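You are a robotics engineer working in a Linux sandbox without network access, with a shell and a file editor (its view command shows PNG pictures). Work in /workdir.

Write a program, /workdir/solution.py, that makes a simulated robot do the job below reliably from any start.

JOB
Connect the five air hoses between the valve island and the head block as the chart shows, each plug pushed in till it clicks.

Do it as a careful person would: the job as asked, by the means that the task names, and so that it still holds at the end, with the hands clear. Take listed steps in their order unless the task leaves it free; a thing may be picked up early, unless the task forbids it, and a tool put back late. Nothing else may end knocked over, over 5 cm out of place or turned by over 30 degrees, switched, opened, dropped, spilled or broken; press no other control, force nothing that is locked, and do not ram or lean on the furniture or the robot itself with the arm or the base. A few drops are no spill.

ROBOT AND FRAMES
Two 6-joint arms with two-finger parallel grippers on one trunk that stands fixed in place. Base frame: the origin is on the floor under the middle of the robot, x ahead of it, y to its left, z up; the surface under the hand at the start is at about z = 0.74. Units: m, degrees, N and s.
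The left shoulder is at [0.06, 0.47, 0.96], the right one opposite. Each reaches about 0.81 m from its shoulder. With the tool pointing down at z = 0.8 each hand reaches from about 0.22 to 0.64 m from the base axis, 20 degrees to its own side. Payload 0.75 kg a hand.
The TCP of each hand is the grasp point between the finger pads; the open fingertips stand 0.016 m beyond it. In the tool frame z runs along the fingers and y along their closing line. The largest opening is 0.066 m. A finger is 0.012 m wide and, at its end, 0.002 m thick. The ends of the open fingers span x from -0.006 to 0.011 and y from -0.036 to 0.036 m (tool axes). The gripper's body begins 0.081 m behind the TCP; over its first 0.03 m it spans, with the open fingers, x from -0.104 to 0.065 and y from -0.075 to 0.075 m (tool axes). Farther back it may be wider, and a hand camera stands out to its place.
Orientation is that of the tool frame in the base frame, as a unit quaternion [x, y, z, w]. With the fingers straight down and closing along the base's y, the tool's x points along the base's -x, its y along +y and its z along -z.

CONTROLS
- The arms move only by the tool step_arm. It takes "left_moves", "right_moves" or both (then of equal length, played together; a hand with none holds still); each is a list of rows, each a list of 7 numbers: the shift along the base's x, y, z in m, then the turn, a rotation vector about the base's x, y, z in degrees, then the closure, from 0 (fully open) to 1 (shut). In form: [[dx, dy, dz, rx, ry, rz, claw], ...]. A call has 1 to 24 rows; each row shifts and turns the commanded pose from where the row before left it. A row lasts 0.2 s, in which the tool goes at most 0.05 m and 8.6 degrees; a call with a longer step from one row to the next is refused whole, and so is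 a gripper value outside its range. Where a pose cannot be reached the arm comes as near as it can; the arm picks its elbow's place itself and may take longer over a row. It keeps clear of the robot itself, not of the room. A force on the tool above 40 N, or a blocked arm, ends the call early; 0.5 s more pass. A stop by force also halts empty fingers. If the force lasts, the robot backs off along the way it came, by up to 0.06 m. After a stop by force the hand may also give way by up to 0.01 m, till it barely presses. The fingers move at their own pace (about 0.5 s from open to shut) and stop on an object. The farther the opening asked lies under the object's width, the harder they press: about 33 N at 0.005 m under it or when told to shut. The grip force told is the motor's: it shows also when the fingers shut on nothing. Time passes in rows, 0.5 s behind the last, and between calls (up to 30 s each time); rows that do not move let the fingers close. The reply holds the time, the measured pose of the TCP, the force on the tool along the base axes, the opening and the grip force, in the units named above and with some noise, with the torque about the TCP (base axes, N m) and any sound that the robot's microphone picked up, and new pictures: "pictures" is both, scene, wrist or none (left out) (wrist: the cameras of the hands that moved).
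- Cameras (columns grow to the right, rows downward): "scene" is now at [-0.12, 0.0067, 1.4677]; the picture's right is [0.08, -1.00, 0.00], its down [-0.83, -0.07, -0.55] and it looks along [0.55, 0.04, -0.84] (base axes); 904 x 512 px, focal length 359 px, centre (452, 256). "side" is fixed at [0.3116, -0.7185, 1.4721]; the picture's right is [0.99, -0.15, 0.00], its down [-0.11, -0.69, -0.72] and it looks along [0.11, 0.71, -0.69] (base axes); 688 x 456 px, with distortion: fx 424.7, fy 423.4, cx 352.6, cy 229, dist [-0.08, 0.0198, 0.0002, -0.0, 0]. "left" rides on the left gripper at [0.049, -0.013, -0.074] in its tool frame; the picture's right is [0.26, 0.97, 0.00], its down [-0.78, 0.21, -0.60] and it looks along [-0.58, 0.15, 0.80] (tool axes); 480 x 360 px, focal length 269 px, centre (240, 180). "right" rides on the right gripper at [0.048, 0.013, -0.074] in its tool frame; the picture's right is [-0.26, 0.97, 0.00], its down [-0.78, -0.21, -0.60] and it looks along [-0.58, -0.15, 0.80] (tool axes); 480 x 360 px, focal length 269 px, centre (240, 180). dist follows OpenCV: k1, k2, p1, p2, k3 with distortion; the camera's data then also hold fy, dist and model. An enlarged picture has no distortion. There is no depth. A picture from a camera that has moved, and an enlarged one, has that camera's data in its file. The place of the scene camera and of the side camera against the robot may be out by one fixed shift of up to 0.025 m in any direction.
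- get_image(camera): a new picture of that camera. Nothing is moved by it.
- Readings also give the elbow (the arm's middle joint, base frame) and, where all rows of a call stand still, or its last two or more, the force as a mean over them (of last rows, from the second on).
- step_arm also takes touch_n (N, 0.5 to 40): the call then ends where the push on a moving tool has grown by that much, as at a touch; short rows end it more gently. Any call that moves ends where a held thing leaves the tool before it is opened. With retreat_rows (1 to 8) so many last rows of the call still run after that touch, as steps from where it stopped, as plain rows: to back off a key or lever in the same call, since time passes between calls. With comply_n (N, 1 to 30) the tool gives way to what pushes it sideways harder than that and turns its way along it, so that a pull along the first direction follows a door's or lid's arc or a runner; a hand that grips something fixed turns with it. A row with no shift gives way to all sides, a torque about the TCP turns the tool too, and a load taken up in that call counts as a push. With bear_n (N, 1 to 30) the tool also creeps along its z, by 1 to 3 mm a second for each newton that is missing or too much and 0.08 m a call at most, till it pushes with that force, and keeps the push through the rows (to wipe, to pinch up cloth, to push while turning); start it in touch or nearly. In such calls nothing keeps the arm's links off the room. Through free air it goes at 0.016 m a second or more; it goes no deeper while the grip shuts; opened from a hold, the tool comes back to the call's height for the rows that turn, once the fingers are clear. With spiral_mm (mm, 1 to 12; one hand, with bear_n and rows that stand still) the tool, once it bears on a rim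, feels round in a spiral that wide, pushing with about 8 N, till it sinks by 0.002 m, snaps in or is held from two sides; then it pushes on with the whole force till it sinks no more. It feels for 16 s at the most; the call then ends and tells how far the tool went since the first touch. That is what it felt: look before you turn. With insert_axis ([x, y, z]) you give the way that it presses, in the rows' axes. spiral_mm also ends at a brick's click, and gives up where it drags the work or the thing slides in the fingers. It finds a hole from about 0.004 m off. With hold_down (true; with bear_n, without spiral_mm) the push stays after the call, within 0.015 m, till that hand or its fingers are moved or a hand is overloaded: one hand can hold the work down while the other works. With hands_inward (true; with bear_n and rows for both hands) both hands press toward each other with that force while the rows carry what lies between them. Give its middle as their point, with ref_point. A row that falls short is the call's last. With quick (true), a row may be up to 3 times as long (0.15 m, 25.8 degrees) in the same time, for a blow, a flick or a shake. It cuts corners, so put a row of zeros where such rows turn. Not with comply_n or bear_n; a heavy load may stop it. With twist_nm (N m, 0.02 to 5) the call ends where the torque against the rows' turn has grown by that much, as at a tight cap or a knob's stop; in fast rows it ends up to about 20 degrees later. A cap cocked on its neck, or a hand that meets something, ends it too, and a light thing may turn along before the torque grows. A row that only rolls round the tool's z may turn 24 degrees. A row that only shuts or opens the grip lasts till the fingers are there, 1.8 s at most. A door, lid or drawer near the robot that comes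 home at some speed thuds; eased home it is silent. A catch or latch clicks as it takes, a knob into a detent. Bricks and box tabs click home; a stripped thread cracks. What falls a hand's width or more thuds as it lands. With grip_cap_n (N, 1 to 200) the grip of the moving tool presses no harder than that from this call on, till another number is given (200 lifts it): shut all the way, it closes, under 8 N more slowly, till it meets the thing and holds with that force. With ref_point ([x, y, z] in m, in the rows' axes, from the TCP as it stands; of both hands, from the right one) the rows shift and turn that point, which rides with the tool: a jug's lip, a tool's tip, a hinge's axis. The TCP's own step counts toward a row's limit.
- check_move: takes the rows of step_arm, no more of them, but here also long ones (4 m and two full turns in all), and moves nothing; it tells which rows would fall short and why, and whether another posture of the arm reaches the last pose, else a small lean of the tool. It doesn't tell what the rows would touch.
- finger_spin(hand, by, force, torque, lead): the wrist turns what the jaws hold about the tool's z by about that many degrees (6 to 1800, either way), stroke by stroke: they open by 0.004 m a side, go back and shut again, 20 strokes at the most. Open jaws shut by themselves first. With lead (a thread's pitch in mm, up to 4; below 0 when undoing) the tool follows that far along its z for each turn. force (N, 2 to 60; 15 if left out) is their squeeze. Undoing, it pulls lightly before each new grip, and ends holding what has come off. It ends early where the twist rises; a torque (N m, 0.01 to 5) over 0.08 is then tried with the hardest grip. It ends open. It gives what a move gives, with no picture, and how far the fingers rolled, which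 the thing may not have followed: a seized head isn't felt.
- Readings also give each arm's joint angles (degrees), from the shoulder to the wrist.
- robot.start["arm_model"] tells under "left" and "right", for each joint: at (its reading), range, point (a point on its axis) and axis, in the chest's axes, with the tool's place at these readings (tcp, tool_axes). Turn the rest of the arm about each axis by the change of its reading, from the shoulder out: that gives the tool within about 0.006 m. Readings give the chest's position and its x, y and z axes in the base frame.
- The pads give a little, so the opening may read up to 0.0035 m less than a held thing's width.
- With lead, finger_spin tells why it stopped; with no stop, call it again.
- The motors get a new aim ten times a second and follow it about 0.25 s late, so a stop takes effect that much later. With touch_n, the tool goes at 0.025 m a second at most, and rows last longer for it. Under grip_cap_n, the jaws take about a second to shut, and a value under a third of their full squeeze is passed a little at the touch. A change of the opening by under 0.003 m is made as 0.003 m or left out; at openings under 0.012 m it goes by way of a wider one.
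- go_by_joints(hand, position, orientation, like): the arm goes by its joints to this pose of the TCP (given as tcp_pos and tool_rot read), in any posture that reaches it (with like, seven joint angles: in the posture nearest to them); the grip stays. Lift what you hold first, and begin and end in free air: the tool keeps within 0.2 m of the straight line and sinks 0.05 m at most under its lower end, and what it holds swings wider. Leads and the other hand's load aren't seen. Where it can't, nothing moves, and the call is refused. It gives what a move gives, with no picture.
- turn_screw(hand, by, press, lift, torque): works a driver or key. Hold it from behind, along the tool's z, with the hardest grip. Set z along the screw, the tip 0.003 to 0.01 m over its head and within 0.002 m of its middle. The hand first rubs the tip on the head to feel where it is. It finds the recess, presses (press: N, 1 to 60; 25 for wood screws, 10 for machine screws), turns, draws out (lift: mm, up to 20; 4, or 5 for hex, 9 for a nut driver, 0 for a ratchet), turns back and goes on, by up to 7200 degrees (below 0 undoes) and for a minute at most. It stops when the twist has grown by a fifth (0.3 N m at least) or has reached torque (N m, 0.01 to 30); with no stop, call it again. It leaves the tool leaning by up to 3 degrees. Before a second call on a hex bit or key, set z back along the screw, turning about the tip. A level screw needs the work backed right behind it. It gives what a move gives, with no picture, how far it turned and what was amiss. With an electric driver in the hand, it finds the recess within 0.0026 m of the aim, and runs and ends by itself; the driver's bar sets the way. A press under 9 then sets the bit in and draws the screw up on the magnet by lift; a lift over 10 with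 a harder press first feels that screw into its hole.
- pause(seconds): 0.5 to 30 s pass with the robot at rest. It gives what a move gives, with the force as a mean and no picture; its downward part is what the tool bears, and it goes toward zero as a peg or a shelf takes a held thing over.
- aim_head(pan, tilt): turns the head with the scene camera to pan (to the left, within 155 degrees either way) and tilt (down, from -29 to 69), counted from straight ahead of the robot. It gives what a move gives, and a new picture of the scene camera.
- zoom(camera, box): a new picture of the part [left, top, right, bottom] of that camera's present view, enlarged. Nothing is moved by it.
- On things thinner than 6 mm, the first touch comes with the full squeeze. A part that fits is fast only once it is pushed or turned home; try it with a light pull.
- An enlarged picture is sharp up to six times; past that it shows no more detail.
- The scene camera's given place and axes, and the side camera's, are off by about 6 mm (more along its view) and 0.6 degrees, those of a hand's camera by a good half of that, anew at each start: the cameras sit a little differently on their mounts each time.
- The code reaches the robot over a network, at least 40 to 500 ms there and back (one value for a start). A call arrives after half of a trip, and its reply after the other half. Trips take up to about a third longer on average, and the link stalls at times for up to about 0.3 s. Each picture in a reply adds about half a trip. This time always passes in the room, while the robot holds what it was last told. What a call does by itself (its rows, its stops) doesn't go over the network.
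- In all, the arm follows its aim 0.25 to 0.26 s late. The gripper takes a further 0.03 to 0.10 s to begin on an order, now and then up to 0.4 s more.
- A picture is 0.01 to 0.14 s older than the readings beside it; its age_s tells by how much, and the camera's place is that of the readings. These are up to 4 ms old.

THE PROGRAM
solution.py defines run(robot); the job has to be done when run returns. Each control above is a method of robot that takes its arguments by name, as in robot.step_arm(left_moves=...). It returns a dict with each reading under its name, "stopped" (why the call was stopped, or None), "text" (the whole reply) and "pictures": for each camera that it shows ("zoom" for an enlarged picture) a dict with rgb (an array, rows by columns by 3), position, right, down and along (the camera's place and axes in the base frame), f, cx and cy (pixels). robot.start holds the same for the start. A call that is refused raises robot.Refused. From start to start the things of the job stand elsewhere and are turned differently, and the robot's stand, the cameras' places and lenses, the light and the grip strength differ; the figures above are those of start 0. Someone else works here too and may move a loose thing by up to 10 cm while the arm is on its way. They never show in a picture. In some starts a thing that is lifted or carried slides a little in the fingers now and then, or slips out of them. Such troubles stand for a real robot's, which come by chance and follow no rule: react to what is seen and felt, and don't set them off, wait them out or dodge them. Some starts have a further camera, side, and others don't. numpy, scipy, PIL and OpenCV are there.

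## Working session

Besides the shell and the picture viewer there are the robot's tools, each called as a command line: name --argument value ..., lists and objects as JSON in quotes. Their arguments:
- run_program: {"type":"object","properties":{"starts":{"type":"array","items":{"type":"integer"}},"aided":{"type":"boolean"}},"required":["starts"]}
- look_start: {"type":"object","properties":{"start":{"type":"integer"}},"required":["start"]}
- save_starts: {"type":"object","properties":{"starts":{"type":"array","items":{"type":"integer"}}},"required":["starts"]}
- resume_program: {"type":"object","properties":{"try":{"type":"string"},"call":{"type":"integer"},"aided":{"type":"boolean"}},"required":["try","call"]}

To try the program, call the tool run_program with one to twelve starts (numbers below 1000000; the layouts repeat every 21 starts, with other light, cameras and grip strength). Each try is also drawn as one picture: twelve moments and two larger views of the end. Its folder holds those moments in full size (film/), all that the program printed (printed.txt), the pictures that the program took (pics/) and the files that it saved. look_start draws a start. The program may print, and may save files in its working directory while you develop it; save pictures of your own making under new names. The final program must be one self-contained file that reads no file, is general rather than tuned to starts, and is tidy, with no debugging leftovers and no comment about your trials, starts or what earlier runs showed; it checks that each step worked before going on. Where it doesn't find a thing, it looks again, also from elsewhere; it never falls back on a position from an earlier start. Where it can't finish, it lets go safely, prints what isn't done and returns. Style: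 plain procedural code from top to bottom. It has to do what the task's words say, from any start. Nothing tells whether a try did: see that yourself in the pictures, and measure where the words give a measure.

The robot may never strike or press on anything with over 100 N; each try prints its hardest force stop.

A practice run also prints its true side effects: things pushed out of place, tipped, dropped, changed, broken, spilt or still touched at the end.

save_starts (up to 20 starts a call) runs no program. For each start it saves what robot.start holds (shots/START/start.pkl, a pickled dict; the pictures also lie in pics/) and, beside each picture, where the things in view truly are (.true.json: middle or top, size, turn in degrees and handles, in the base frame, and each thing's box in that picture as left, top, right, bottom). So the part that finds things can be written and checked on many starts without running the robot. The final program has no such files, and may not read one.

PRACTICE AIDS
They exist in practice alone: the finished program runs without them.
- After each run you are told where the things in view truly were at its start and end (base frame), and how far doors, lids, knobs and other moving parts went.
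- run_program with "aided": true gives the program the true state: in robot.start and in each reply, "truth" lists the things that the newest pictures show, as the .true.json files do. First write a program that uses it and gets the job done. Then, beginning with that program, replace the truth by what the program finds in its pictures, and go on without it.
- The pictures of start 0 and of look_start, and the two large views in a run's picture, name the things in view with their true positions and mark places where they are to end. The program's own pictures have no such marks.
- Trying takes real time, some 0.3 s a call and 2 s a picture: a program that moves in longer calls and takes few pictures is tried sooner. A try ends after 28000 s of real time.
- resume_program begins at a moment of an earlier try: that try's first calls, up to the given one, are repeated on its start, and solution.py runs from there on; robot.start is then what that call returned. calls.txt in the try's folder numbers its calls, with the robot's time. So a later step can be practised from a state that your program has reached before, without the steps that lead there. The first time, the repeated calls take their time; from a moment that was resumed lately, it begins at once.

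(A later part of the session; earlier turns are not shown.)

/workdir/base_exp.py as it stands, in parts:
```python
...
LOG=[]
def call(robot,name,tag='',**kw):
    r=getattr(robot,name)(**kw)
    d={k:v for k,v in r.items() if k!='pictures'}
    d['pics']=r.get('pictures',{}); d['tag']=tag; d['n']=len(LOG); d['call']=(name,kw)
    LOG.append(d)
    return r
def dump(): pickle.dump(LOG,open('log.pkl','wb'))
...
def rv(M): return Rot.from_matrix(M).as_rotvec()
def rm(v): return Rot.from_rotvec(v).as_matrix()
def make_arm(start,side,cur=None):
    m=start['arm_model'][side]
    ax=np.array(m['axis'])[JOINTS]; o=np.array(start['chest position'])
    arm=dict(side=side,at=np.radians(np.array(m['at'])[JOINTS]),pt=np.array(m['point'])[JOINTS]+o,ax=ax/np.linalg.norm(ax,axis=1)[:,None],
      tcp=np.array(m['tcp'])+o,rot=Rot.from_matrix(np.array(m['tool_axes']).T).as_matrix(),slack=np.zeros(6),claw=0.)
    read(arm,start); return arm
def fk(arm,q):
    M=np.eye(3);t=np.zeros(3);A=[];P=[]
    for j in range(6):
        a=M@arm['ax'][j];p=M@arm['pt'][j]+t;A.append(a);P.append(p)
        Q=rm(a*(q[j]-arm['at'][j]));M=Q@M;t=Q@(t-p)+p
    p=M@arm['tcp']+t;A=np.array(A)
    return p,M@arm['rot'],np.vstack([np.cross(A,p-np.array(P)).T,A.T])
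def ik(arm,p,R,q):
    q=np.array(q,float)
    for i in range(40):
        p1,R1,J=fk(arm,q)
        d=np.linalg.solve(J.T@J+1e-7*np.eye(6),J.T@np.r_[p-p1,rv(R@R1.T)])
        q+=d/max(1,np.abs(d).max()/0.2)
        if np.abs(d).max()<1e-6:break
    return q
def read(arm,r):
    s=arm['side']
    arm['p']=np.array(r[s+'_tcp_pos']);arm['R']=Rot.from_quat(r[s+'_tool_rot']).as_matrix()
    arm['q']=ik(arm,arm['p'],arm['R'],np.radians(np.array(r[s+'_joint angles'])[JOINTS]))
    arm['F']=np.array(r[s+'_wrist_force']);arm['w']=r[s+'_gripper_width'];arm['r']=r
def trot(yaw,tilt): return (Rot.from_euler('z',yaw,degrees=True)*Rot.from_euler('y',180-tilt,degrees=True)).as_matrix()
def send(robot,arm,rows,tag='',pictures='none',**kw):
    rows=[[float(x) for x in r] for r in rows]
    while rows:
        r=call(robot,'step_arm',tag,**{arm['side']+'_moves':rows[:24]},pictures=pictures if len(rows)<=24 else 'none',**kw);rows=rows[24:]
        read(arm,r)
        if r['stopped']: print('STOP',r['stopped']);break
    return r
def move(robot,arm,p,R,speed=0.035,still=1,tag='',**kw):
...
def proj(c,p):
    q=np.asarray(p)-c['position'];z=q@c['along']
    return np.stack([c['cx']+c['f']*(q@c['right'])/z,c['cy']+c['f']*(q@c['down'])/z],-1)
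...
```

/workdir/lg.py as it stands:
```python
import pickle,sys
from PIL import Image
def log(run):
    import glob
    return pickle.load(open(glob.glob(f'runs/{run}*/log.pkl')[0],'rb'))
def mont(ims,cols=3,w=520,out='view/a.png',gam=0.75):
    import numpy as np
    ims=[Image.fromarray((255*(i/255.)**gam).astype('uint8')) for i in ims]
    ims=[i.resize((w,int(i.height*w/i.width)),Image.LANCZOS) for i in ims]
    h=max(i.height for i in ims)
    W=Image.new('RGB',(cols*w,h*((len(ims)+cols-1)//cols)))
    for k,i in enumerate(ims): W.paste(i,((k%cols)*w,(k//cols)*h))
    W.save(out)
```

View /workdir/view/a.png

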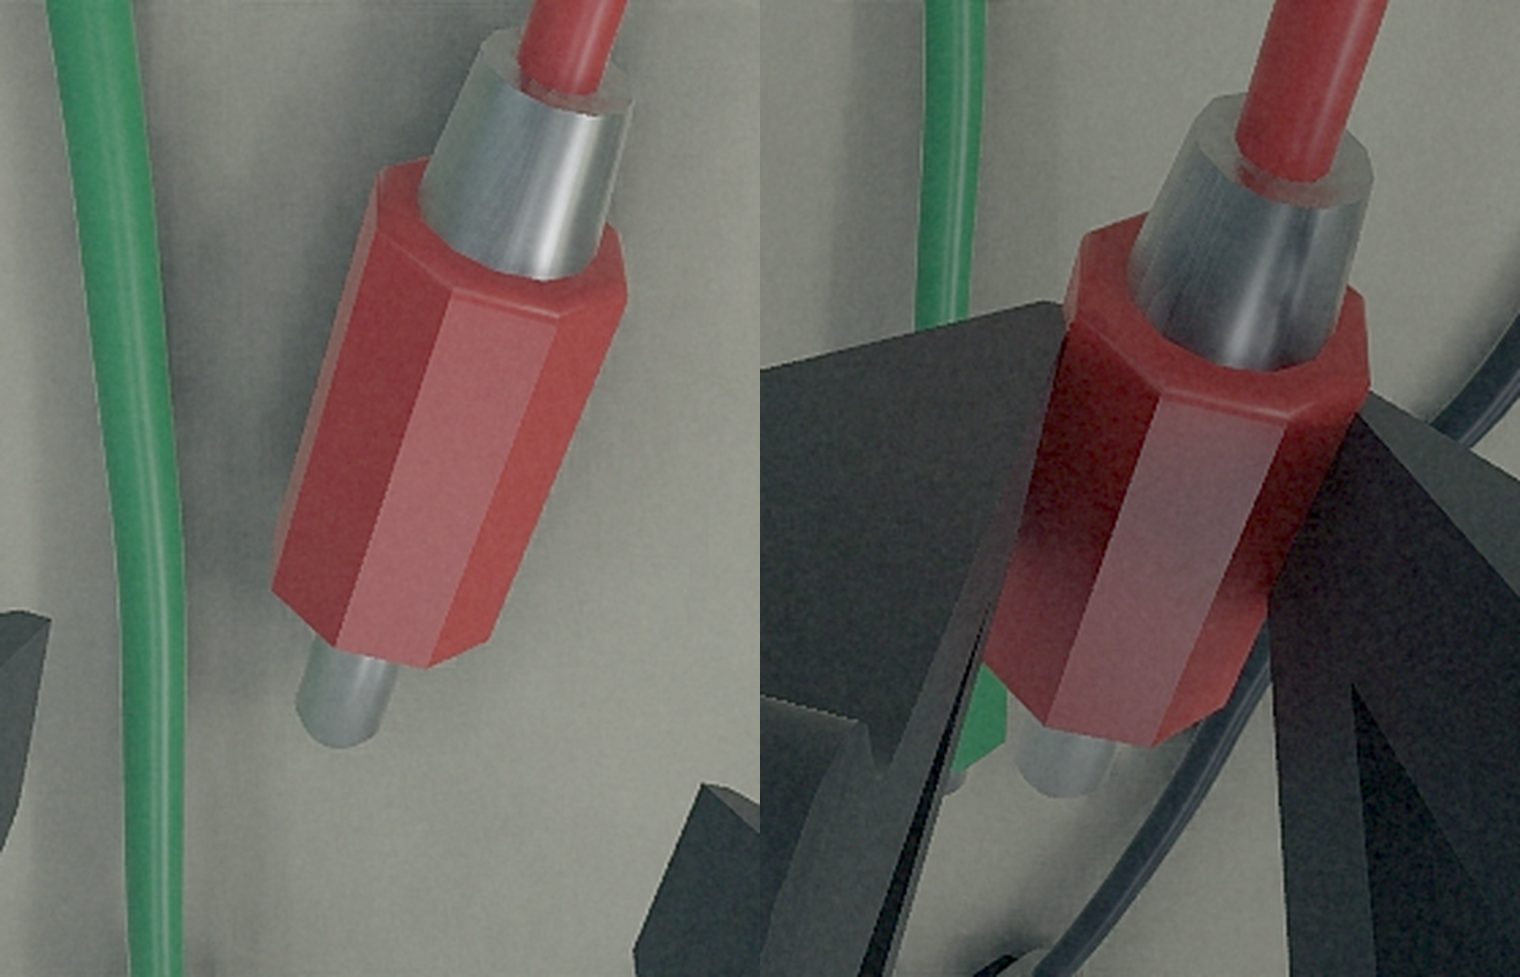

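```bash
cd /workdir; cat > an3.py <<'E'
from lg import *
exec(open('base_exp.py').read())
np.set_printoptions(precision=2,suppress=True,linewidth=200)
import matplotlib
E
python3 -c "import matplotlib" ; cat > an3.py <<'E'
from lg import *
exec(open('base_exp.py').read())
np.set_printoptions(precision=2,suppress=True,linewidth=200)
L=log('004');h='left'
arm=make_arm(L[0],h);cp=arm['p']+[0,0,.0];cR=arm['R'];qo=arm['q'];co=qo
for e in L[1:42]:
    n,k=e['call']
    if h+'_moves' not in k: continue
    for r in k[h+'_moves']: cp=cp+r[:3];cR=rm(np.radians(r[3:6]))@cR
    read(arm,e);c=ik(arm,cp,cR,arm['q'])
    print(e['n'],'%.1f'%e['t'],'dc',np.degrees(c-co),'dq',np.degrees(arm['q']-qo),'tr',np.degrees(c-arm['q']))
    qo=arm['q'];co=c
E
python3 an3.py
```

```text
2 5.2 dc [ -3.75  23.38  -3.42 -19.46 -33.03   7.99] dq [ -3.37  22.64  -2.25 -19.12 -32.86   7.52] tr [-0.38  0.74 -1.17 -0.34 -0.17  0.47]
3 6.5 dc [-0.08 -0.21 -0.64 -0.14 -0.07  0.17] dq [-0.17 -0.04 -0.21 -0.6  -0.75  0.49] tr [-0.28  0.58 -1.6   0.11  0.52  0.15]
4 7.7 dc [ 0.69  0.19 -0.42  0.84  0.89 -0.91] dq [ 0.14  0.05 -0.46  0.92  0.71 -0.43] tr [ 0.27  0.72 -1.57  0.02  0.71 -0.33]
5 9.0 dc [-0.64 -0.49  1.16 -0.87 -0.14  0.71] dq [-0.21 -0.03  0.62 -0.39 -0.26 -0.1 ] tr [-0.17  0.26 -1.03 -0.46  0.83  0.48]
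6 10.3 dc [ 0.88  0.87 -2.07 -0.1   0.52  0.33] dq [ 0.47  0.43 -1.51 -0.31  0.67  0.4 ] tr [ 0.25  0.7  -1.59 -0.25  0.68  0.41]
7 11.6 dc [-0.77 -1.6   1.69  0.61 -0.56 -0.64] dq [-0.2  -0.18  1.01  0.13 -0.54  0.03] tr [-0.33 -0.72 -0.9   0.22  0.66 -0.27]
8 12.9 dc [ 0.38  1.58 -1.51  0.07  0.38 -0.09] dq [ 0.01  0.17 -0.82  0.06  0.32 -0.04] tr [ 0.04  0.69 -1.59  0.23  0.71 -0.32]
9 14.2 dc [ 0.08 -1.58  1.51  0.02 -0.35 -0.05] dq [-0.01 -0.04  0.65  0.28 -0.27 -0.16] tr [ 0.13 -0.84 -0.74 -0.03  0.63 -0.2 ]
10 15.5 dc [-1.3   1.6   0.39 -0.66 -0.87 -0.5 ] dq [-1.13 -0.07  0.8  -0.29 -1.23 -0.92] tr [-0.03  0.82 -1.15 -0.39  1.    0.21]
11 16.8 dc [ 0.88  0.28 -1.66  0.21  0.62  1.01] dq [ 0.5   0.43 -1.27 -0.13  0.78  0.82] tr [ 0.34  0.67 -1.54 -0.05  0.83  0.41]
12 18.1 dc [-0.81 -1.71  1.88  0.56 -0.59 -0.99] dq [-0.07 -0.02  0.87  0.05 -0.03  0.01] tr [-0.39 -1.03 -0.53  0.45  0.28 -0.6 ]
13 19.4 dc [-0.14 -0.14 -1.24  0.12 -0.35 -0.42] dq [-0.5  -0.41 -0.14  0.89 -0.81 -1.09] tr [-0.03 -0.75 -1.63 -0.32  0.74  0.06]
14 20.7 dc [ 2.32 -0.46  1.78 -1.46  1.13  2.67] dq [ 2.32 -0.39  0.94 -1.89  1.21  2.72] tr [-0.04 -0.83 -0.79  0.11  0.66  0.01]
15 22.0 dc [-1.18 -0.   -1.45  1.22 -0.47 -1.17] dq [-1.06 -0.1  -0.86  1.25 -0.36 -1.04] tr [-0.16 -0.73 -1.38  0.08  0.55 -0.11]
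16 23.3 dc [ 1.07  1.44  1.75 -0.84  0.24  1.03] dq [ 0.81 -0.01  1.65 -1.07 -0.31  1.11] tr [ 0.1   0.72 -1.28  0.31  1.1  -0.19]
17 24.6 dc [-0.92  0.13 -2.28  1.01  0.61 -1.22] dq [-0.43  0.19 -1.66  0.79  0.66 -0.83] tr [-0.39  0.66 -1.9   0.53  1.05 -0.58]
18 26.1 dc [ 0.93 -1.88  3.24 -0.97 -1.67  1.58] dq [ 0.14 -0.6   2.49 -0.29 -1.66  0.58] tr [ 0.39 -0.62 -1.15 -0.15  1.03  0.43]
19 27.4 dc [ 0.19  1.75 -1.49 -0.31  0.41  0.43] dq [ 0.25  0.29 -0.84 -0.46  0.65  0.58] tr [ 0.33  0.84 -1.8   0.    0.79  0.28]
20 28.8 dc [-0.65 -1.39  1.55  0.55 -0.64 -0.72] dq [-0.01 -0.04  0.77  0.26 -0.64 -0.08] tr [-0.31 -0.52 -1.02  0.29  0.79 -0.36]
21 30.1 dc [-0.05  0.08 -1.48 -0.5   0.41 -0.08] dq [-0.22 -0.04 -0.87  0.11  0.62 -0.26] tr [-0.14 -0.39 -1.63 -0.31  0.58 -0.18]
22 31.4 dc [-0.29  1.84 -1.28  0.66  0.66 -0.86] dq [-0.15  0.36 -0.87  0.02  0.39 -0.88] tr [-0.28  1.09 -2.04  0.32  0.86 -0.16]
23 32.8 dc [-0.13  0.24 -0.43  0.23  0.28  0.18] dq [-0.19  0.55 -0.84  0.4   0.57 -0.08] tr [-0.22  0.78 -1.63  0.15  0.57  0.09]
24 34.1 dc [ 0.65 -1.8   1.51 -0.56 -0.49  0.43] dq [ 0.1  -0.27  0.87 -0.14 -0.82  0.15] tr [ 0.33 -0.75 -0.99 -0.27  0.89  0.37]
25 35.5 dc [-0.6   0.   -1.61 -0.02  0.74 -0.67] dq [-0.1  -0.03 -1.07  0.02  0.98 -0.52] tr [-0.17 -0.71 -1.52 -0.31  0.65  0.22]
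26 36.7 dc [-0.88 -0.42  2.3   0.51 -1.07 -0.41] dq [-0.79 -0.59  2.11 -0.1  -1.64  0.19] tr [-0.26 -0.54 -1.34  0.31  1.22 -0.38]
27 38.0 dc [-0.05  1.72 -2.08  0.22  0.99 -1.22] dq [-0.05  0.39 -1.65  0.55  1.39 -1.44] tr [-0.26  0.79 -1.77 -0.03  0.82 -0.17]
28 39.3 dc [ 0.02 -1.67  1.79 -0.73 -0.81  1.41] dq [-0.   -0.15  0.86 -0.73 -0.66  0.61] tr [-0.24 -0.74 -0.85 -0.02  0.67  0.63]
29 40.8 dc [ 0.09  0.01 -1.32  0.78  0.27  0.23] dq [-0.03 -0.04 -0.35  0.64  0.15  0.58] tr [-0.13 -0.69 -1.82  0.12  0.79  0.28]
30 42.1 dc [ 0.69  2.67 -2.44  0.13  1.32 -1.4 ] dq [ 0.34  1.25 -2.43  0.09  1.18 -0.51] tr [ 0.23  0.72 -1.83  0.16  0.93 -0.61]
31 43.4 dc [-0.7  -1.51 -0.09  0.03  0.16 -0.27] dq [-0.26 -0.07 -0.13  0.23  0.38 -0.7 ] tr [-0.21 -0.72 -1.79 -0.05  0.71 -0.18]
32 44.7 dc [ 0.75  0.19  1.25 -0.61 -0.44  1.03] dq [ 0.22 -0.06  0.39 -0.86 -0.46  0.82] tr [ 0.31 -0.48 -0.93  0.2   0.72  0.03]
33 46.0 dc [-0.66  1.28 -1.39  1.03  0.43 -0.95] dq [-0.08  0.01 -0.43  0.93  0.26 -0.46] tr [-0.27  0.79 -1.89  0.31  0.89 -0.45]
34 47.3 dc [-0.07 -1.69  2.62 -0.95 -1.35  1.07] dq [-0.14 -0.18  1.65 -0.34 -1.24 -0.04] tr [-0.2  -0.72 -0.92 -0.3   0.79  0.66]
35 48.6 dc [ 0.67  0.55 -1.29 -0.23  0.31  0.51] dq [ 0.21  0.09 -0.85 -0.39  0.79  0.91] tr [ 0.26 -0.25 -1.36 -0.14  0.31  0.26]
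36 49.9 dc [-0.73 -0.54  1.82  0.57 -0.89 -0.98] dq [-0.31 -0.13  1.37  0.39 -1.4  -0.4 ] tr [-0.16 -0.66 -0.9   0.04  0.82 -0.33]
37 51.3 dc [ 0.77  1.56 -1.78 -0.61  0.91  0.13] dq [ 0.22  0.07 -0.86 -0.38  0.59 -0.21] tr [ 0.39  0.83 -1.83 -0.19  1.14  0.01]
38 52.6 dc [ 0.76 -2.43  2.21 -0.03  0.37  1.68] dq [ 0.76 -0.67  0.98 -0.07  0.61  1.1 ] tr [ 0.39 -0.93 -0.61 -0.14  0.9   0.6 ]
39 53.9 dc [ 0.   -0.28  0.12  0.4  -0.44 -0.19] dq [ 0.03 -0.47  0.33  0.06 -0.35  0.14] tr [ 0.36 -0.74 -0.82  0.19  0.81  0.27]
40 55.2 dc [-0.42  1.67 -1.28 -0.1   0.3  -0.76] dq [ 0.01  0.18 -0.4   0.01  0.28 -0.3 ] tr [-0.07  0.75 -1.69  0.08  0.83 -0.2 ]
41 56.5 dc [-0.17 -0.03  1.34 -0.17 -0.38  0.75] dq [-0.04 -0.02  0.47 -0.06 -0.28  0.1 ] tr [-0.2   0.75 -0.82 -0.03  0.73  0.45]Traceback (most recent call last):
  File "<string>", line 1, in <module>
    import matplotlib
ModuleNotFoundError: No module named 'matplotlib'
```

```bash
cd /workdir; cat base_exp.py > solution.py; cat >> solution.py <<'E'
def run(robot):
    LOG.append(dict(robot.start,n=0,tag='start'))
    A={s:make_arm(robot.start,s) for s in ('left','right')}
    move(robot,A['right'],np.array([.28,-.36,1.0]),trot(0,0))
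    arm=A['left']
    move(robot,arm,np.array([.44,.1,.82]),trot(0,20))
    for i in range(5): read(arm,call(robot,'pause','pause',seconds=0.5 if i<3 else 3))
    for d in ([1,0,0],[-1,0,0],[0,0,1],[0,0,-1]):
        for i in range(16): send(robot,arm,[[*(np.array(d)*.0015),0,0,0,0],[0]*7],'ramp')
    for i in range(3): read(arm,call(robot,'pause','pause',seconds=0.5 if i<1 else 3))
    for i in range(4): send(robot,arm,[[0]*7]*2,'zero')
    for k in range(8):
        d=np.random.default_rng(k).normal(size=3)*.006
        send(robot,arm,[[*d,0,0,0,0],[0]*7],'kick')
        J=fk(arm,arm['q'])[2];rows=[];prev=np.zeros(6)
        for i,a in enumerate([1.8,1.8,-1.6,-1.6,1.45,1.45,-1.3,-1.3,1.15,1.15,-1,-1,.8,.8,-.6,-.6,0,0]):
            t=J@(np.radians([.3,.75,.45,.2,.15,.3])*[-1,1,-1,1,1,-1]*a);t[3:]=np.degrees(t[3:]);rows.append([*(t-prev),0]);prev=t
        send(robot,arm,rows,'dither')
        send(robot,arm,[[*-d,0,0,0,0],[0]*7],'back')
    dump()
E
```

```text
(no output)
```

run_program --starts '[0]'

```text
start 0: the program ran to its end; ended at 171 s after 102 calls; force stops 0; side effects: none; picture: runs/005_start0/film.png
truly, at the start (base frame, m): red hose middle [0.395, -0.145, 0.743]; red plug middle [0.379, 0.11, 0.747], turned -4.0 degrees; red plug middle [0.428, -0.4, 0.747], turned 9.0 degrees; blue hose middle [0.485, 0.017, 0.743]; blue plug middle [0.542, 0.267, 0.747], turned -13.0 degrees; blue plug middle [0.43, -0.234, 0.747], turned -18.0 degrees; yellow hose middle [0.243, 0.028, 0.743]; yellow plug middle [0.246, 0.285, 0.747], turned -1.0 degrees; yellow plug middle [0.239, -0.228, 0.747], turned -1.0 degrees; green hose middle [0.431, -0.064, 0.743]; green plug middle [0.384, 0.189, 0.747], turned 8.0 degrees; green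 plug middle [0.488, -0.314, 0.747], turned 13.0 degrees; black hose middle [0.334, 0.021, 0.743]; black plug middle [0.372, 0.275, 0.747], turned -16.0 degrees; black plug middle [0.298, -0.233, 0.747], turned -9.0 degrees
truly, at the end (base frame, m): red hose middle [0.395, -0.145, 0.743]; red plug middle [0.379, 0.11, 0.747], turned -4.0 degrees; red plug middle [0.428, -0.4, 0.747], turned 9.0 degrees; blue hose middle [0.485, 0.017, 0.743]; blue plug middle [0.542, 0.267, 0.747], turned -13.0 degrees; blue plug middle [0.43, -0.234, 0.747], turned -18.0 degrees; yellow hose middle [0.243, 0.028, 0.743]; yellow plug middle [0.246, 0.285, 0.747], turned -1.0 degrees; yellow plug middle [0.239, -0.228, 0.747], turned -1.0 degrees; green hose middle [0.431, -0.064, 0.743]; green plug middle [0.384, 0.189, 0.747], turned 8.0 degrees; green plug middle [0.488, -0.314, 0.747], turned 13.0 degrees; black hose middle [0.334, 0.021, 0.743]; black plug middle [0.372, 0.275, 0.747], turned -16.0 degrees; black plug middle [0.298, -0.233, 0.747], turned -9.0 degrees; splitter cube middle [0.505, -0.39, 0.752], turned -90.0 degrees
1  n 8 err [-3.7 -0.4  4.4] [ 0.9  0.2 -0.1] dq [-33.84 -35.02  54.59   0.09 -20.68 -33.6 ] qerr [-0.45 -1.   -0.02  0.94  0.83 -0.52] F [4.5 2.9 1.8]
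2  n 6 err [-2.3  4.1 -4.3] [ 0.3  0.3 -0.4] dq [ -1.68  21.47   2.07 -20.79 -35.95  11.32] qerr [-0.16 -0.19  1.24 -0.04 -0.76 -0.34] F [-4.4  5.6  1.8]
```

```bash
cd /workdir; cat > an3.py <<'E'
from lg import *
exec(open('base_exp.py').read())
np.set_printoptions(precision=2,suppress=True,linewidth=200)
L=log('005');h='left'
arm=make_arm(L[0],h);cp=arm['p']+[0,0,.0];cR=arm['R'];qo=arm['q'];co=qo
for e in L[2:]:
    n,k=e['call']
    for r in k.get(h+'_moves',[]): cp=cp+r[:3];cR=rm(np.radians(r[3:6]))@cR
    read(arm,e);c=ik(arm,cp,cR,arm['q'])
    if e['tag'] not in('kick','back'): print(e['n'],e['tag'],' '.join('%.1f'%x for x in (arm['p']-[.44,.1,.82])*1000),'|',' '.join('%.2f'%x for x in np.degrees(arm['q']-qo)),'|',' '.join('%.2f'%x for x in np.degrees(c-arm['q'])))
    qo=arm['q'];co=c
E
python3 an3.py
```

```text
2  -2.3 4.1 -4.3 | -1.84 21.28 3.31 -20.83 -36.71 10.99 | -0.14 0.94 -1.79 -0.16 0.66 0.64
3 pause -2.0 3.9 -4.2 | -0.04 0.01 -0.03 0.08 -0.07 0.04 | -0.11 0.93 -1.76 -0.23 0.73 0.60
4 pause -1.8 3.8 -4.2 | 0.02 0.01 0.01 -0.15 -0.07 0.13 | -0.13 0.92 -1.77 -0.08 0.80 0.47
5 pause -1.8 3.8 -4.3 | -0.00 0.01 0.00 -0.00 -0.01 0.01 | -0.13 0.91 -1.77 -0.08 0.81 0.46
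6 pause -1.3 3.5 -4.3 | -0.05 0.04 -0.08 0.10 -0.08 -0.11 | -0.08 0.87 -1.70 -0.18 0.89 0.57
7 pause -0.9 3.3 -4.3 | 0.01 0.13 -0.24 -0.05 0.23 0.11 | -0.09 0.75 -1.46 -0.13 0.66 0.45
8 ramp -0.4 3.9 -4.7 | -0.09 0.02 0.05 -0.01 -0.10 -0.06 | -0.13 0.89 -1.82 -0.04 0.85 0.30
9 ramp 1.4 3.3 -4.5 | -0.11 0.18 -0.36 0.00 -0.00 -0.02 | -0.16 0.87 -1.77 0.03 0.95 0.10
10 ramp 2.4 3.5 -4.7 | -0.10 0.11 -0.17 0.03 0.04 -0.01 | -0.19 0.93 -1.92 0.08 1.01 -0.10
11 ramp 4.0 2.9 -4.7 | -0.10 0.25 -0.47 0.10 0.18 -0.22 | -0.23 0.84 -1.77 0.06 0.93 -0.10
12 ramp 5.2 2.8 -3.9 | -0.10 0.06 -0.29 0.10 0.19 -0.22 | -0.26 0.95 -1.79 0.04 0.85 -0.09
13 ramp 6.9 3.0 -4.6 | -0.17 0.23 -0.29 0.05 -0.00 -0.21 | -0.23 0.89 -1.82 0.06 0.95 -0.10
14 ramp 8.8 2.9 -5.0 | -0.16 0.26 -0.41 0.08 0.09 -0.25 | -0.20 0.79 -1.74 0.05 0.96 -0.07
15 ramp 9.7 2.5 -4.5 | -0.05 0.09 -0.28 0.09 0.15 -0.27 | -0.27 0.87 -1.78 0.04 0.92 -0.01
16 ramp 11.2 2.3 -5.5 | -0.11 0.30 -0.35 0.03 0.03 -0.02 | -0.29 0.74 -1.75 0.09 1.00 -0.20
17 ramp 13.2 1.9 -5.1 | -0.14 0.23 -0.54 0.13 0.24 -0.30 | -0.28 0.68 -1.54 0.04 0.86 -0.11
18 ramp 14.8 3.0 -4.8 | -0.22 0.01 -0.09 0.07 0.00 -0.28 | -0.18 0.84 -1.79 0.04 0.97 -0.05
19 ramp 15.6 2.6 -4.8 | -0.04 0.14 -0.27 0.05 0.11 -0.10 | -0.27 0.87 -1.85 0.07 0.97 -0.16
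20 ramp 17.1 2.5 -4.8 | -0.13 0.17 -0.33 0.09 0.09 -0.34 | -0.27 0.87 -1.85 0.05 0.99 -0.03
21 ramp 19.2 2.2 -5.6 | -0.15 0.37 -0.53 0.07 0.12 -0.12 | -0.25 0.68 -1.66 0.06 0.98 -0.13
22 ramp 19.8 2.1 -5.2 | -0.04 0.04 -0.17 0.05 0.11 -0.11 | -0.33 0.82 -1.83 0.09 0.99 -0.23
23 ramp 22.0 3.0 -4.8 | -0.26 0.10 -0.28 0.11 0.09 -0.36 | -0.20 0.90 -1.90 0.05 1.01 -0.08
24 ramp 22.2 3.0 -4.7 | -0.02 0.01 -0.05 0.01 0.03 -0.03 | -0.05 0.71 -1.51 -0.04 0.87 0.17
25 ramp 22.3 2.8 -4.8 | -0.02 -0.00 0.03 0.08 -0.13 -0.05 | 0.10 0.53 -1.20 -0.19 0.88 0.43
26 ramp 22.0 3.1 -5.3 | 0.00 -0.02 0.15 -0.04 -0.12 0.06 | 0.22 0.38 -1.01 -0.23 0.89 0.58
27 ramp 20.8 4.2 -6.9 | 0.05 0.09 0.12 -0.04 0.22 0.07 | 0.30 0.11 -0.80 -0.26 0.56 0.72
28 ramp 19.3 4.9 -8.0 | 0.08 -0.06 0.33 -0.06 -0.06 0.27 | 0.35 -0.00 -0.80 -0.28 0.51 0.66
29 ramp 17.9 4.5 -9.1 | 0.15 0.00 0.24 -0.11 -0.18 0.28 | 0.33 -0.18 -0.71 -0.25 0.58 0.60
30 ramp 15.4 5.0 -11.5 | 0.13 -0.08 0.65 -0.04 -0.45 0.18 | 0.33 -0.27 -1.02 -0.29 0.92 0.63
31 ramp 14.1 5.3 -12.7 | 0.12 0.07 0.11 -0.10 0.12 0.19 | 0.34 -0.51 -0.81 -0.27 0.70 0.66
32 ramp 12.2 4.9 -13.9 | 0.20 -0.04 0.34 -0.14 -0.23 0.36 | 0.27 -0.65 -0.82 -0.21 0.82 0.51
33 ramp 10.6 5.7 -14.5 | 0.07 -0.15 0.39 -0.02 -0.07 0.01 | 0.33 -0.67 -0.89 -0.26 0.79 0.72
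34 ramp 8.3 6.0 -15.1 | 0.21 -0.18 0.48 -0.21 -0.12 0.40 | 0.26 -0.66 -1.05 -0.12 0.81 0.53
35 ramp 7.5 6.2 -14.8 | 0.06 -0.14 0.21 -0.03 -0.05 0.09 | 0.33 -0.68 -0.94 -0.17 0.75 0.66
36 ramp 6.1 6.2 -14.5 | 0.12 -0.18 0.29 -0.06 -0.06 0.18 | 0.34 -0.67 -0.91 -0.19 0.71 0.69
37 ramp 4.5 5.9 -15.2 | 0.17 -0.06 0.28 -0.10 -0.15 0.28 | 0.31 -0.77 -0.88 -0.16 0.76 0.62
38 ramp 3.3 5.8 -14.6 | 0.15 -0.21 0.29 -0.19 -0.09 0.30 | 0.30 -0.73 -0.86 -0.04 0.76 0.54
39 ramp 2.1 6.1 -14.1 | 0.08 -0.22 0.31 -0.05 -0.06 0.13 | 0.35 -0.67 -0.85 -0.07 0.72 0.63
40 ramp 2.3 5.7 -12.4 | 0.02 -0.18 -0.02 -0.01 0.05 0.11 | 0.33 -0.65 -0.88 0.01 0.85 0.42
41 ramp 1.8 5.9 -11.4 | 0.03 -0.11 -0.05 0.11 0.31 -0.11 | 0.30 -0.69 -0.88 -0.04 0.73 0.43
42 ramp 1.7 6.5 -10.6 | -0.04 -0.17 0.14 0.02 0.01 -0.05 | 0.34 -0.67 -1.07 0.01 0.90 0.39
43 ramp 1.1 6.9 -10.1 | 0.06 -0.02 -0.09 -0.00 0.42 0.21 | 0.28 -0.80 -1.02 0.07 0.67 0.08
44 ramp 1.0 7.0 -9.1 | -0.03 -0.19 0.13 0.11 -0.07 -0.21 | 0.31 -0.77 -1.20 0.03 0.93 0.20
45 ramp 0.8 6.8 -7.9 | 0.04 -0.11 -0.05 0.04 0.19 0.08 | 0.27 -0.80 -1.20 0.06 0.93 0.03
46 ramp 0.8 6.8 -6.3 | 0.00 -0.17 -0.04 0.07 0.20 -0.10 | 0.27 -0.78 -1.21 0.05 0.93 0.03
47 ramp 0.4 7.2 -5.0 | 0.00 -0.15 -0.03 0.12 0.33 -0.15 | 0.27 -0.78 -1.23 -0.01 0.79 0.08
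48 ramp 0.3 7.0 -3.6 | 0.03 -0.21 0.11 -0.04 -0.05 0.04 | 0.24 -0.72 -1.39 0.09 1.03 -0.05
49 ramp 0.4 7.3 -2.4 | -0.04 -0.07 -0.16 0.14 0.36 -0.21 | 0.28 -0.79 -1.29 0.01 0.86 0.06
50 ramp 0.1 7.1 -0.5 | 0.08 -0.23 0.04 -0.09 0.15 0.08 | 0.20 -0.71 -1.38 0.16 0.90 -0.11
51 ramp 0.0 7.1 0.6 | -0.02 -0.10 -0.09 0.20 0.22 -0.20 | 0.23 -0.76 -1.35 0.02 0.87 -0.00
52 ramp -0.1 7.3 1.8 | -0.01 -0.16 0.03 0.04 0.12 -0.07 | 0.23 -0.74 -1.44 0.04 0.94 -0.03
53 ramp -0.2 7.3 3.7 | 0.01 -0.20 -0.04 0.07 0.23 -0.10 | 0.22 -0.68 -1.46 0.03 0.90 -0.02
54 ramp -0.5 7.8 4.0 | -0.01 -0.05 -0.00 0.08 0.20 -0.10 | 0.24 -0.78 -1.52 0.01 0.90 -0.01
55 ramp -0.3 7.5 5.8 | 0.01 -0.20 -0.00 -0.00 0.04 -0.02 | 0.23 -0.72 -1.58 0.07 1.06 -0.08
56 ramp -0.2 7.3 6.2 | 0.01 -0.00 -0.08 0.02 0.08 -0.03 | 0.22 -0.58 -1.44 -0.01 0.78 0.04
57 ramp 0.1 6.6 6.9 | 0.03 -0.11 0.10 -0.12 -0.29 0.15 | 0.19 -0.33 -1.47 0.05 0.87 -0.02
58 ramp 0.7 5.7 7.1 | -0.05 0.06 -0.16 0.18 -0.12 -0.15 | 0.24 -0.25 -1.25 -0.19 0.80 0.22
59 ramp 0.7 5.6 7.3 | 0.01 -0.01 -0.03 0.01 0.04 -0.01 | 0.23 -0.09 -1.15 -0.26 0.57 0.33
60 ramp 0.9 4.6 7.5 | 0.07 -0.04 0.09 -0.16 -0.36 0.11 | 0.16 0.09 -1.19 -0.16 0.74 0.31
61 ramp 1.2 4.3 7.6 | -0.03 0.01 -0.04 0.09 -0.08 -0.08 | 0.20 0.23 -1.09 -0.31 0.63 0.49
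62 ramp 2.0 3.7 8.0 | -0.02 -0.04 0.04 -0.10 -0.34 -0.03 | 0.22 0.41 -1.07 -0.27 0.77 0.61
63 ramp 2.1 3.5 8.0 | 0.04 0.01 0.01 -0.15 -0.06 0.14 | 0.18 0.55 -1.03 -0.18 0.64 0.56
64 ramp 2.6 2.8 7.9 | -0.02 0.03 0.00 0.01 -0.29 0.03 | 0.20 0.67 -0.98 -0.25 0.74 0.63
65 ramp 2.8 2.7 7.3 | -0.01 0.09 -0.04 -0.01 -0.05 0.01 | 0.21 0.72 -0.88 -0.30 0.60 0.71
66 ramp 3.1 2.5 5.8 | -0.04 0.16 0.04 0.02 -0.30 0.02 | 0.25 0.72 -0.87 -0.38 0.71 0.79
67 ramp 3.2 2.0 5.1 | 0.10 0.09 0.06 -0.36 -0.22 0.38 | 0.15 0.78 -0.88 -0.08 0.74 0.50
68 ramp 2.9 2.2 3.2 | -0.03 0.16 0.10 0.10 -0.20 -0.15 | 0.18 0.78 -0.92 -0.24 0.76 0.74
69 ramp 2.8 2.7 1.7 | -0.02 0.07 0.20 -0.11 -0.28 0.12 | 0.21 0.85 -1.08 -0.20 0.85 0.72
70 ramp 2.8 2.5 0.2 | 0.01 0.18 -0.01 -0.03 -0.14 0.08 | 0.20 0.82 -1.02 -0.23 0.81 0.74
71 ramp 2.8 2.3 -0.8 | 0.02 0.12 -0.00 -0.07 -0.12 0.10 | 0.18 0.86 -0.97 -0.22 0.74 0.73
72 pause 2.7 2.5 -1.1 | -0.01 -0.01 0.08 -0.02 -0.07 0.03 | 0.18 0.86 -1.05 -0.20 0.81 0.71
73 pause 2.5 3.0 -1.8 | 0.00 0.04 0.07 -0.09 0.00 0.07 | 0.18 0.82 -1.12 -0.11 0.80 0.63
74 pause 2.0 3.1 -2.3 | 0.04 -0.01 0.12 -0.06 -0.08 0.23 | 0.14 0.83 -1.25 -0.05 0.88 0.40
75 zero 1.9 3.2 -2.5 | -0.03 0.02 -0.03 0.15 0.05 -0.13 | 0.17 0.80 -1.22 -0.20 0.84 0.54
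76 zero 1.8 3.2 -2.7 | 0.04 0.06 -0.07 -0.08 0.12 0.07 | 0.13 0.74 -1.15 -0.12 0.72 0.47
77 zero 2.0 3.1 -2.7 | -0.01 0.03 -0.06 0.01 0.03 -0.03 | 0.14 0.71 -1.09 -0.13 0.69 0.49
78 zero 1.9 3.2 -2.8 | -0.00 -0.02 0.06 -0.00 -0.06 -0.11 | 0.14 0.73 -1.15 -0.13 0.75 0.60
80 dither 1.4 3.2 -4.5 | 0.03 0.31 -0.38 0.27 0.21 0.05 | 0.08 0.15 -1.20 -0.07 0.81 0.06
83 dither 1.9 10.3 -6.8 | -0.18 -0.42 0.75 -0.43 -0.12 0.16 | -0.00 0.22 -1.48 0.38 0.72 -0.33
86 dither 2.8 0.1 -10.0 | 0.12 0.63 -0.43 0.08 -0.64 -0.04 | 0.08 0.29 -1.41 0.27 1.42 -0.03
89 dither 12.4 -10.9 -8.6 | -0.00 1.08 -0.76 -0.06 0.35 0.02 | 0.05 -0.08 -1.31 0.01 0.88 0.03
92 dither -5.3 3.1 1.0 | 0.42 -0.99 0.78 0.04 -0.04 0.38 | -0.09 0.25 -1.50 -0.04 0.79 -0.15
95 dither -4.4 -4.1 -11.0 | 0.27 0.94 -0.84 -0.09 0.49 0.26 | 0.02 -0.10 -0.96 -0.06 0.55 0.02
98 dither 5.9 16.0 -25.1 | -0.25 0.29 0.29 0.03 0.15 -0.56 | 0.11 0.04 -1.30 -0.12 0.68 0.00
101 dither 0.0 7.1 -11.7 | 0.03 -0.86 0.44 -0.00 -0.14 0.11 | 0.11 -0.03 -1.20 -0.09 0.57 0.11
```

```bash
cd /workdir; cat base_exp.py | sed 's/^    print(len(LOG)-1,tag.*$//' > base_q.py; cat base_q.py > solution.py; cat >> solution.py <<'E'
def both(robot,A,pl,pr,R,claw,pictures='none'):
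    n=8;rows={}
    for s,p in (('left',pl),('right',pr)):
        a=A[s];rows[s+'_moves']=[[float(x) for x in (*((np.array(p)-a['p'])/n),*np.degrees(rv(R@a['R'].T))/n,claw)]]*n+[[0,0,0,0,0,0,claw]]
    r=call(robot,'step_arm','both',pictures=pictures,**rows)
    for a in A.values(): read(a,r)
    return r
def box(c,lo,hi):
    P=np.array([[x,y,z] for x in (lo[0],hi[0]) for y in (lo[1],hi[1]) for z in (lo[2],hi[2])]);uv=proj(c,P)
    return [float(x) for x in np.r_[np.maximum(uv.min(0),0),np.minimum(uv.max(0),[904,512])]]
def run(robot):
    LOG.append(dict(robot.start,n=0,tag='start'))
    A={s:make_arm(robot.start,s) for s in ('left','right')}
    both(robot,A,[.33,.47,1.0],[.33,-.47,1.0],trot(0,0),.5)
    c=call(robot,'aim_head','head',pan=0,tilt=50)['pictures']['scene']
    call(robot,'zoom','table',camera='scene',box=box(c,[.2,-.45,.74],[.58,.43,.74]))
    call(robot,'zoom','blocks',camera='scene',box=box(c,[.48,-.32,.74],[.62,.32,.82]))
    call(robot,'zoom','chart',camera='scene',box=box(c,[.62,-.27,.74],[.74,.27,1.04]))
    both(robot,A,[.42,.13,.88],[.42,-.14,.88],trot(0,28),0,'wrist')
    both(robot,A,[.36,.2,.86],[.36,-.2,.86],trot(0,0),.5,'wrist')
    dump()
E
```

```text
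(no output)
```

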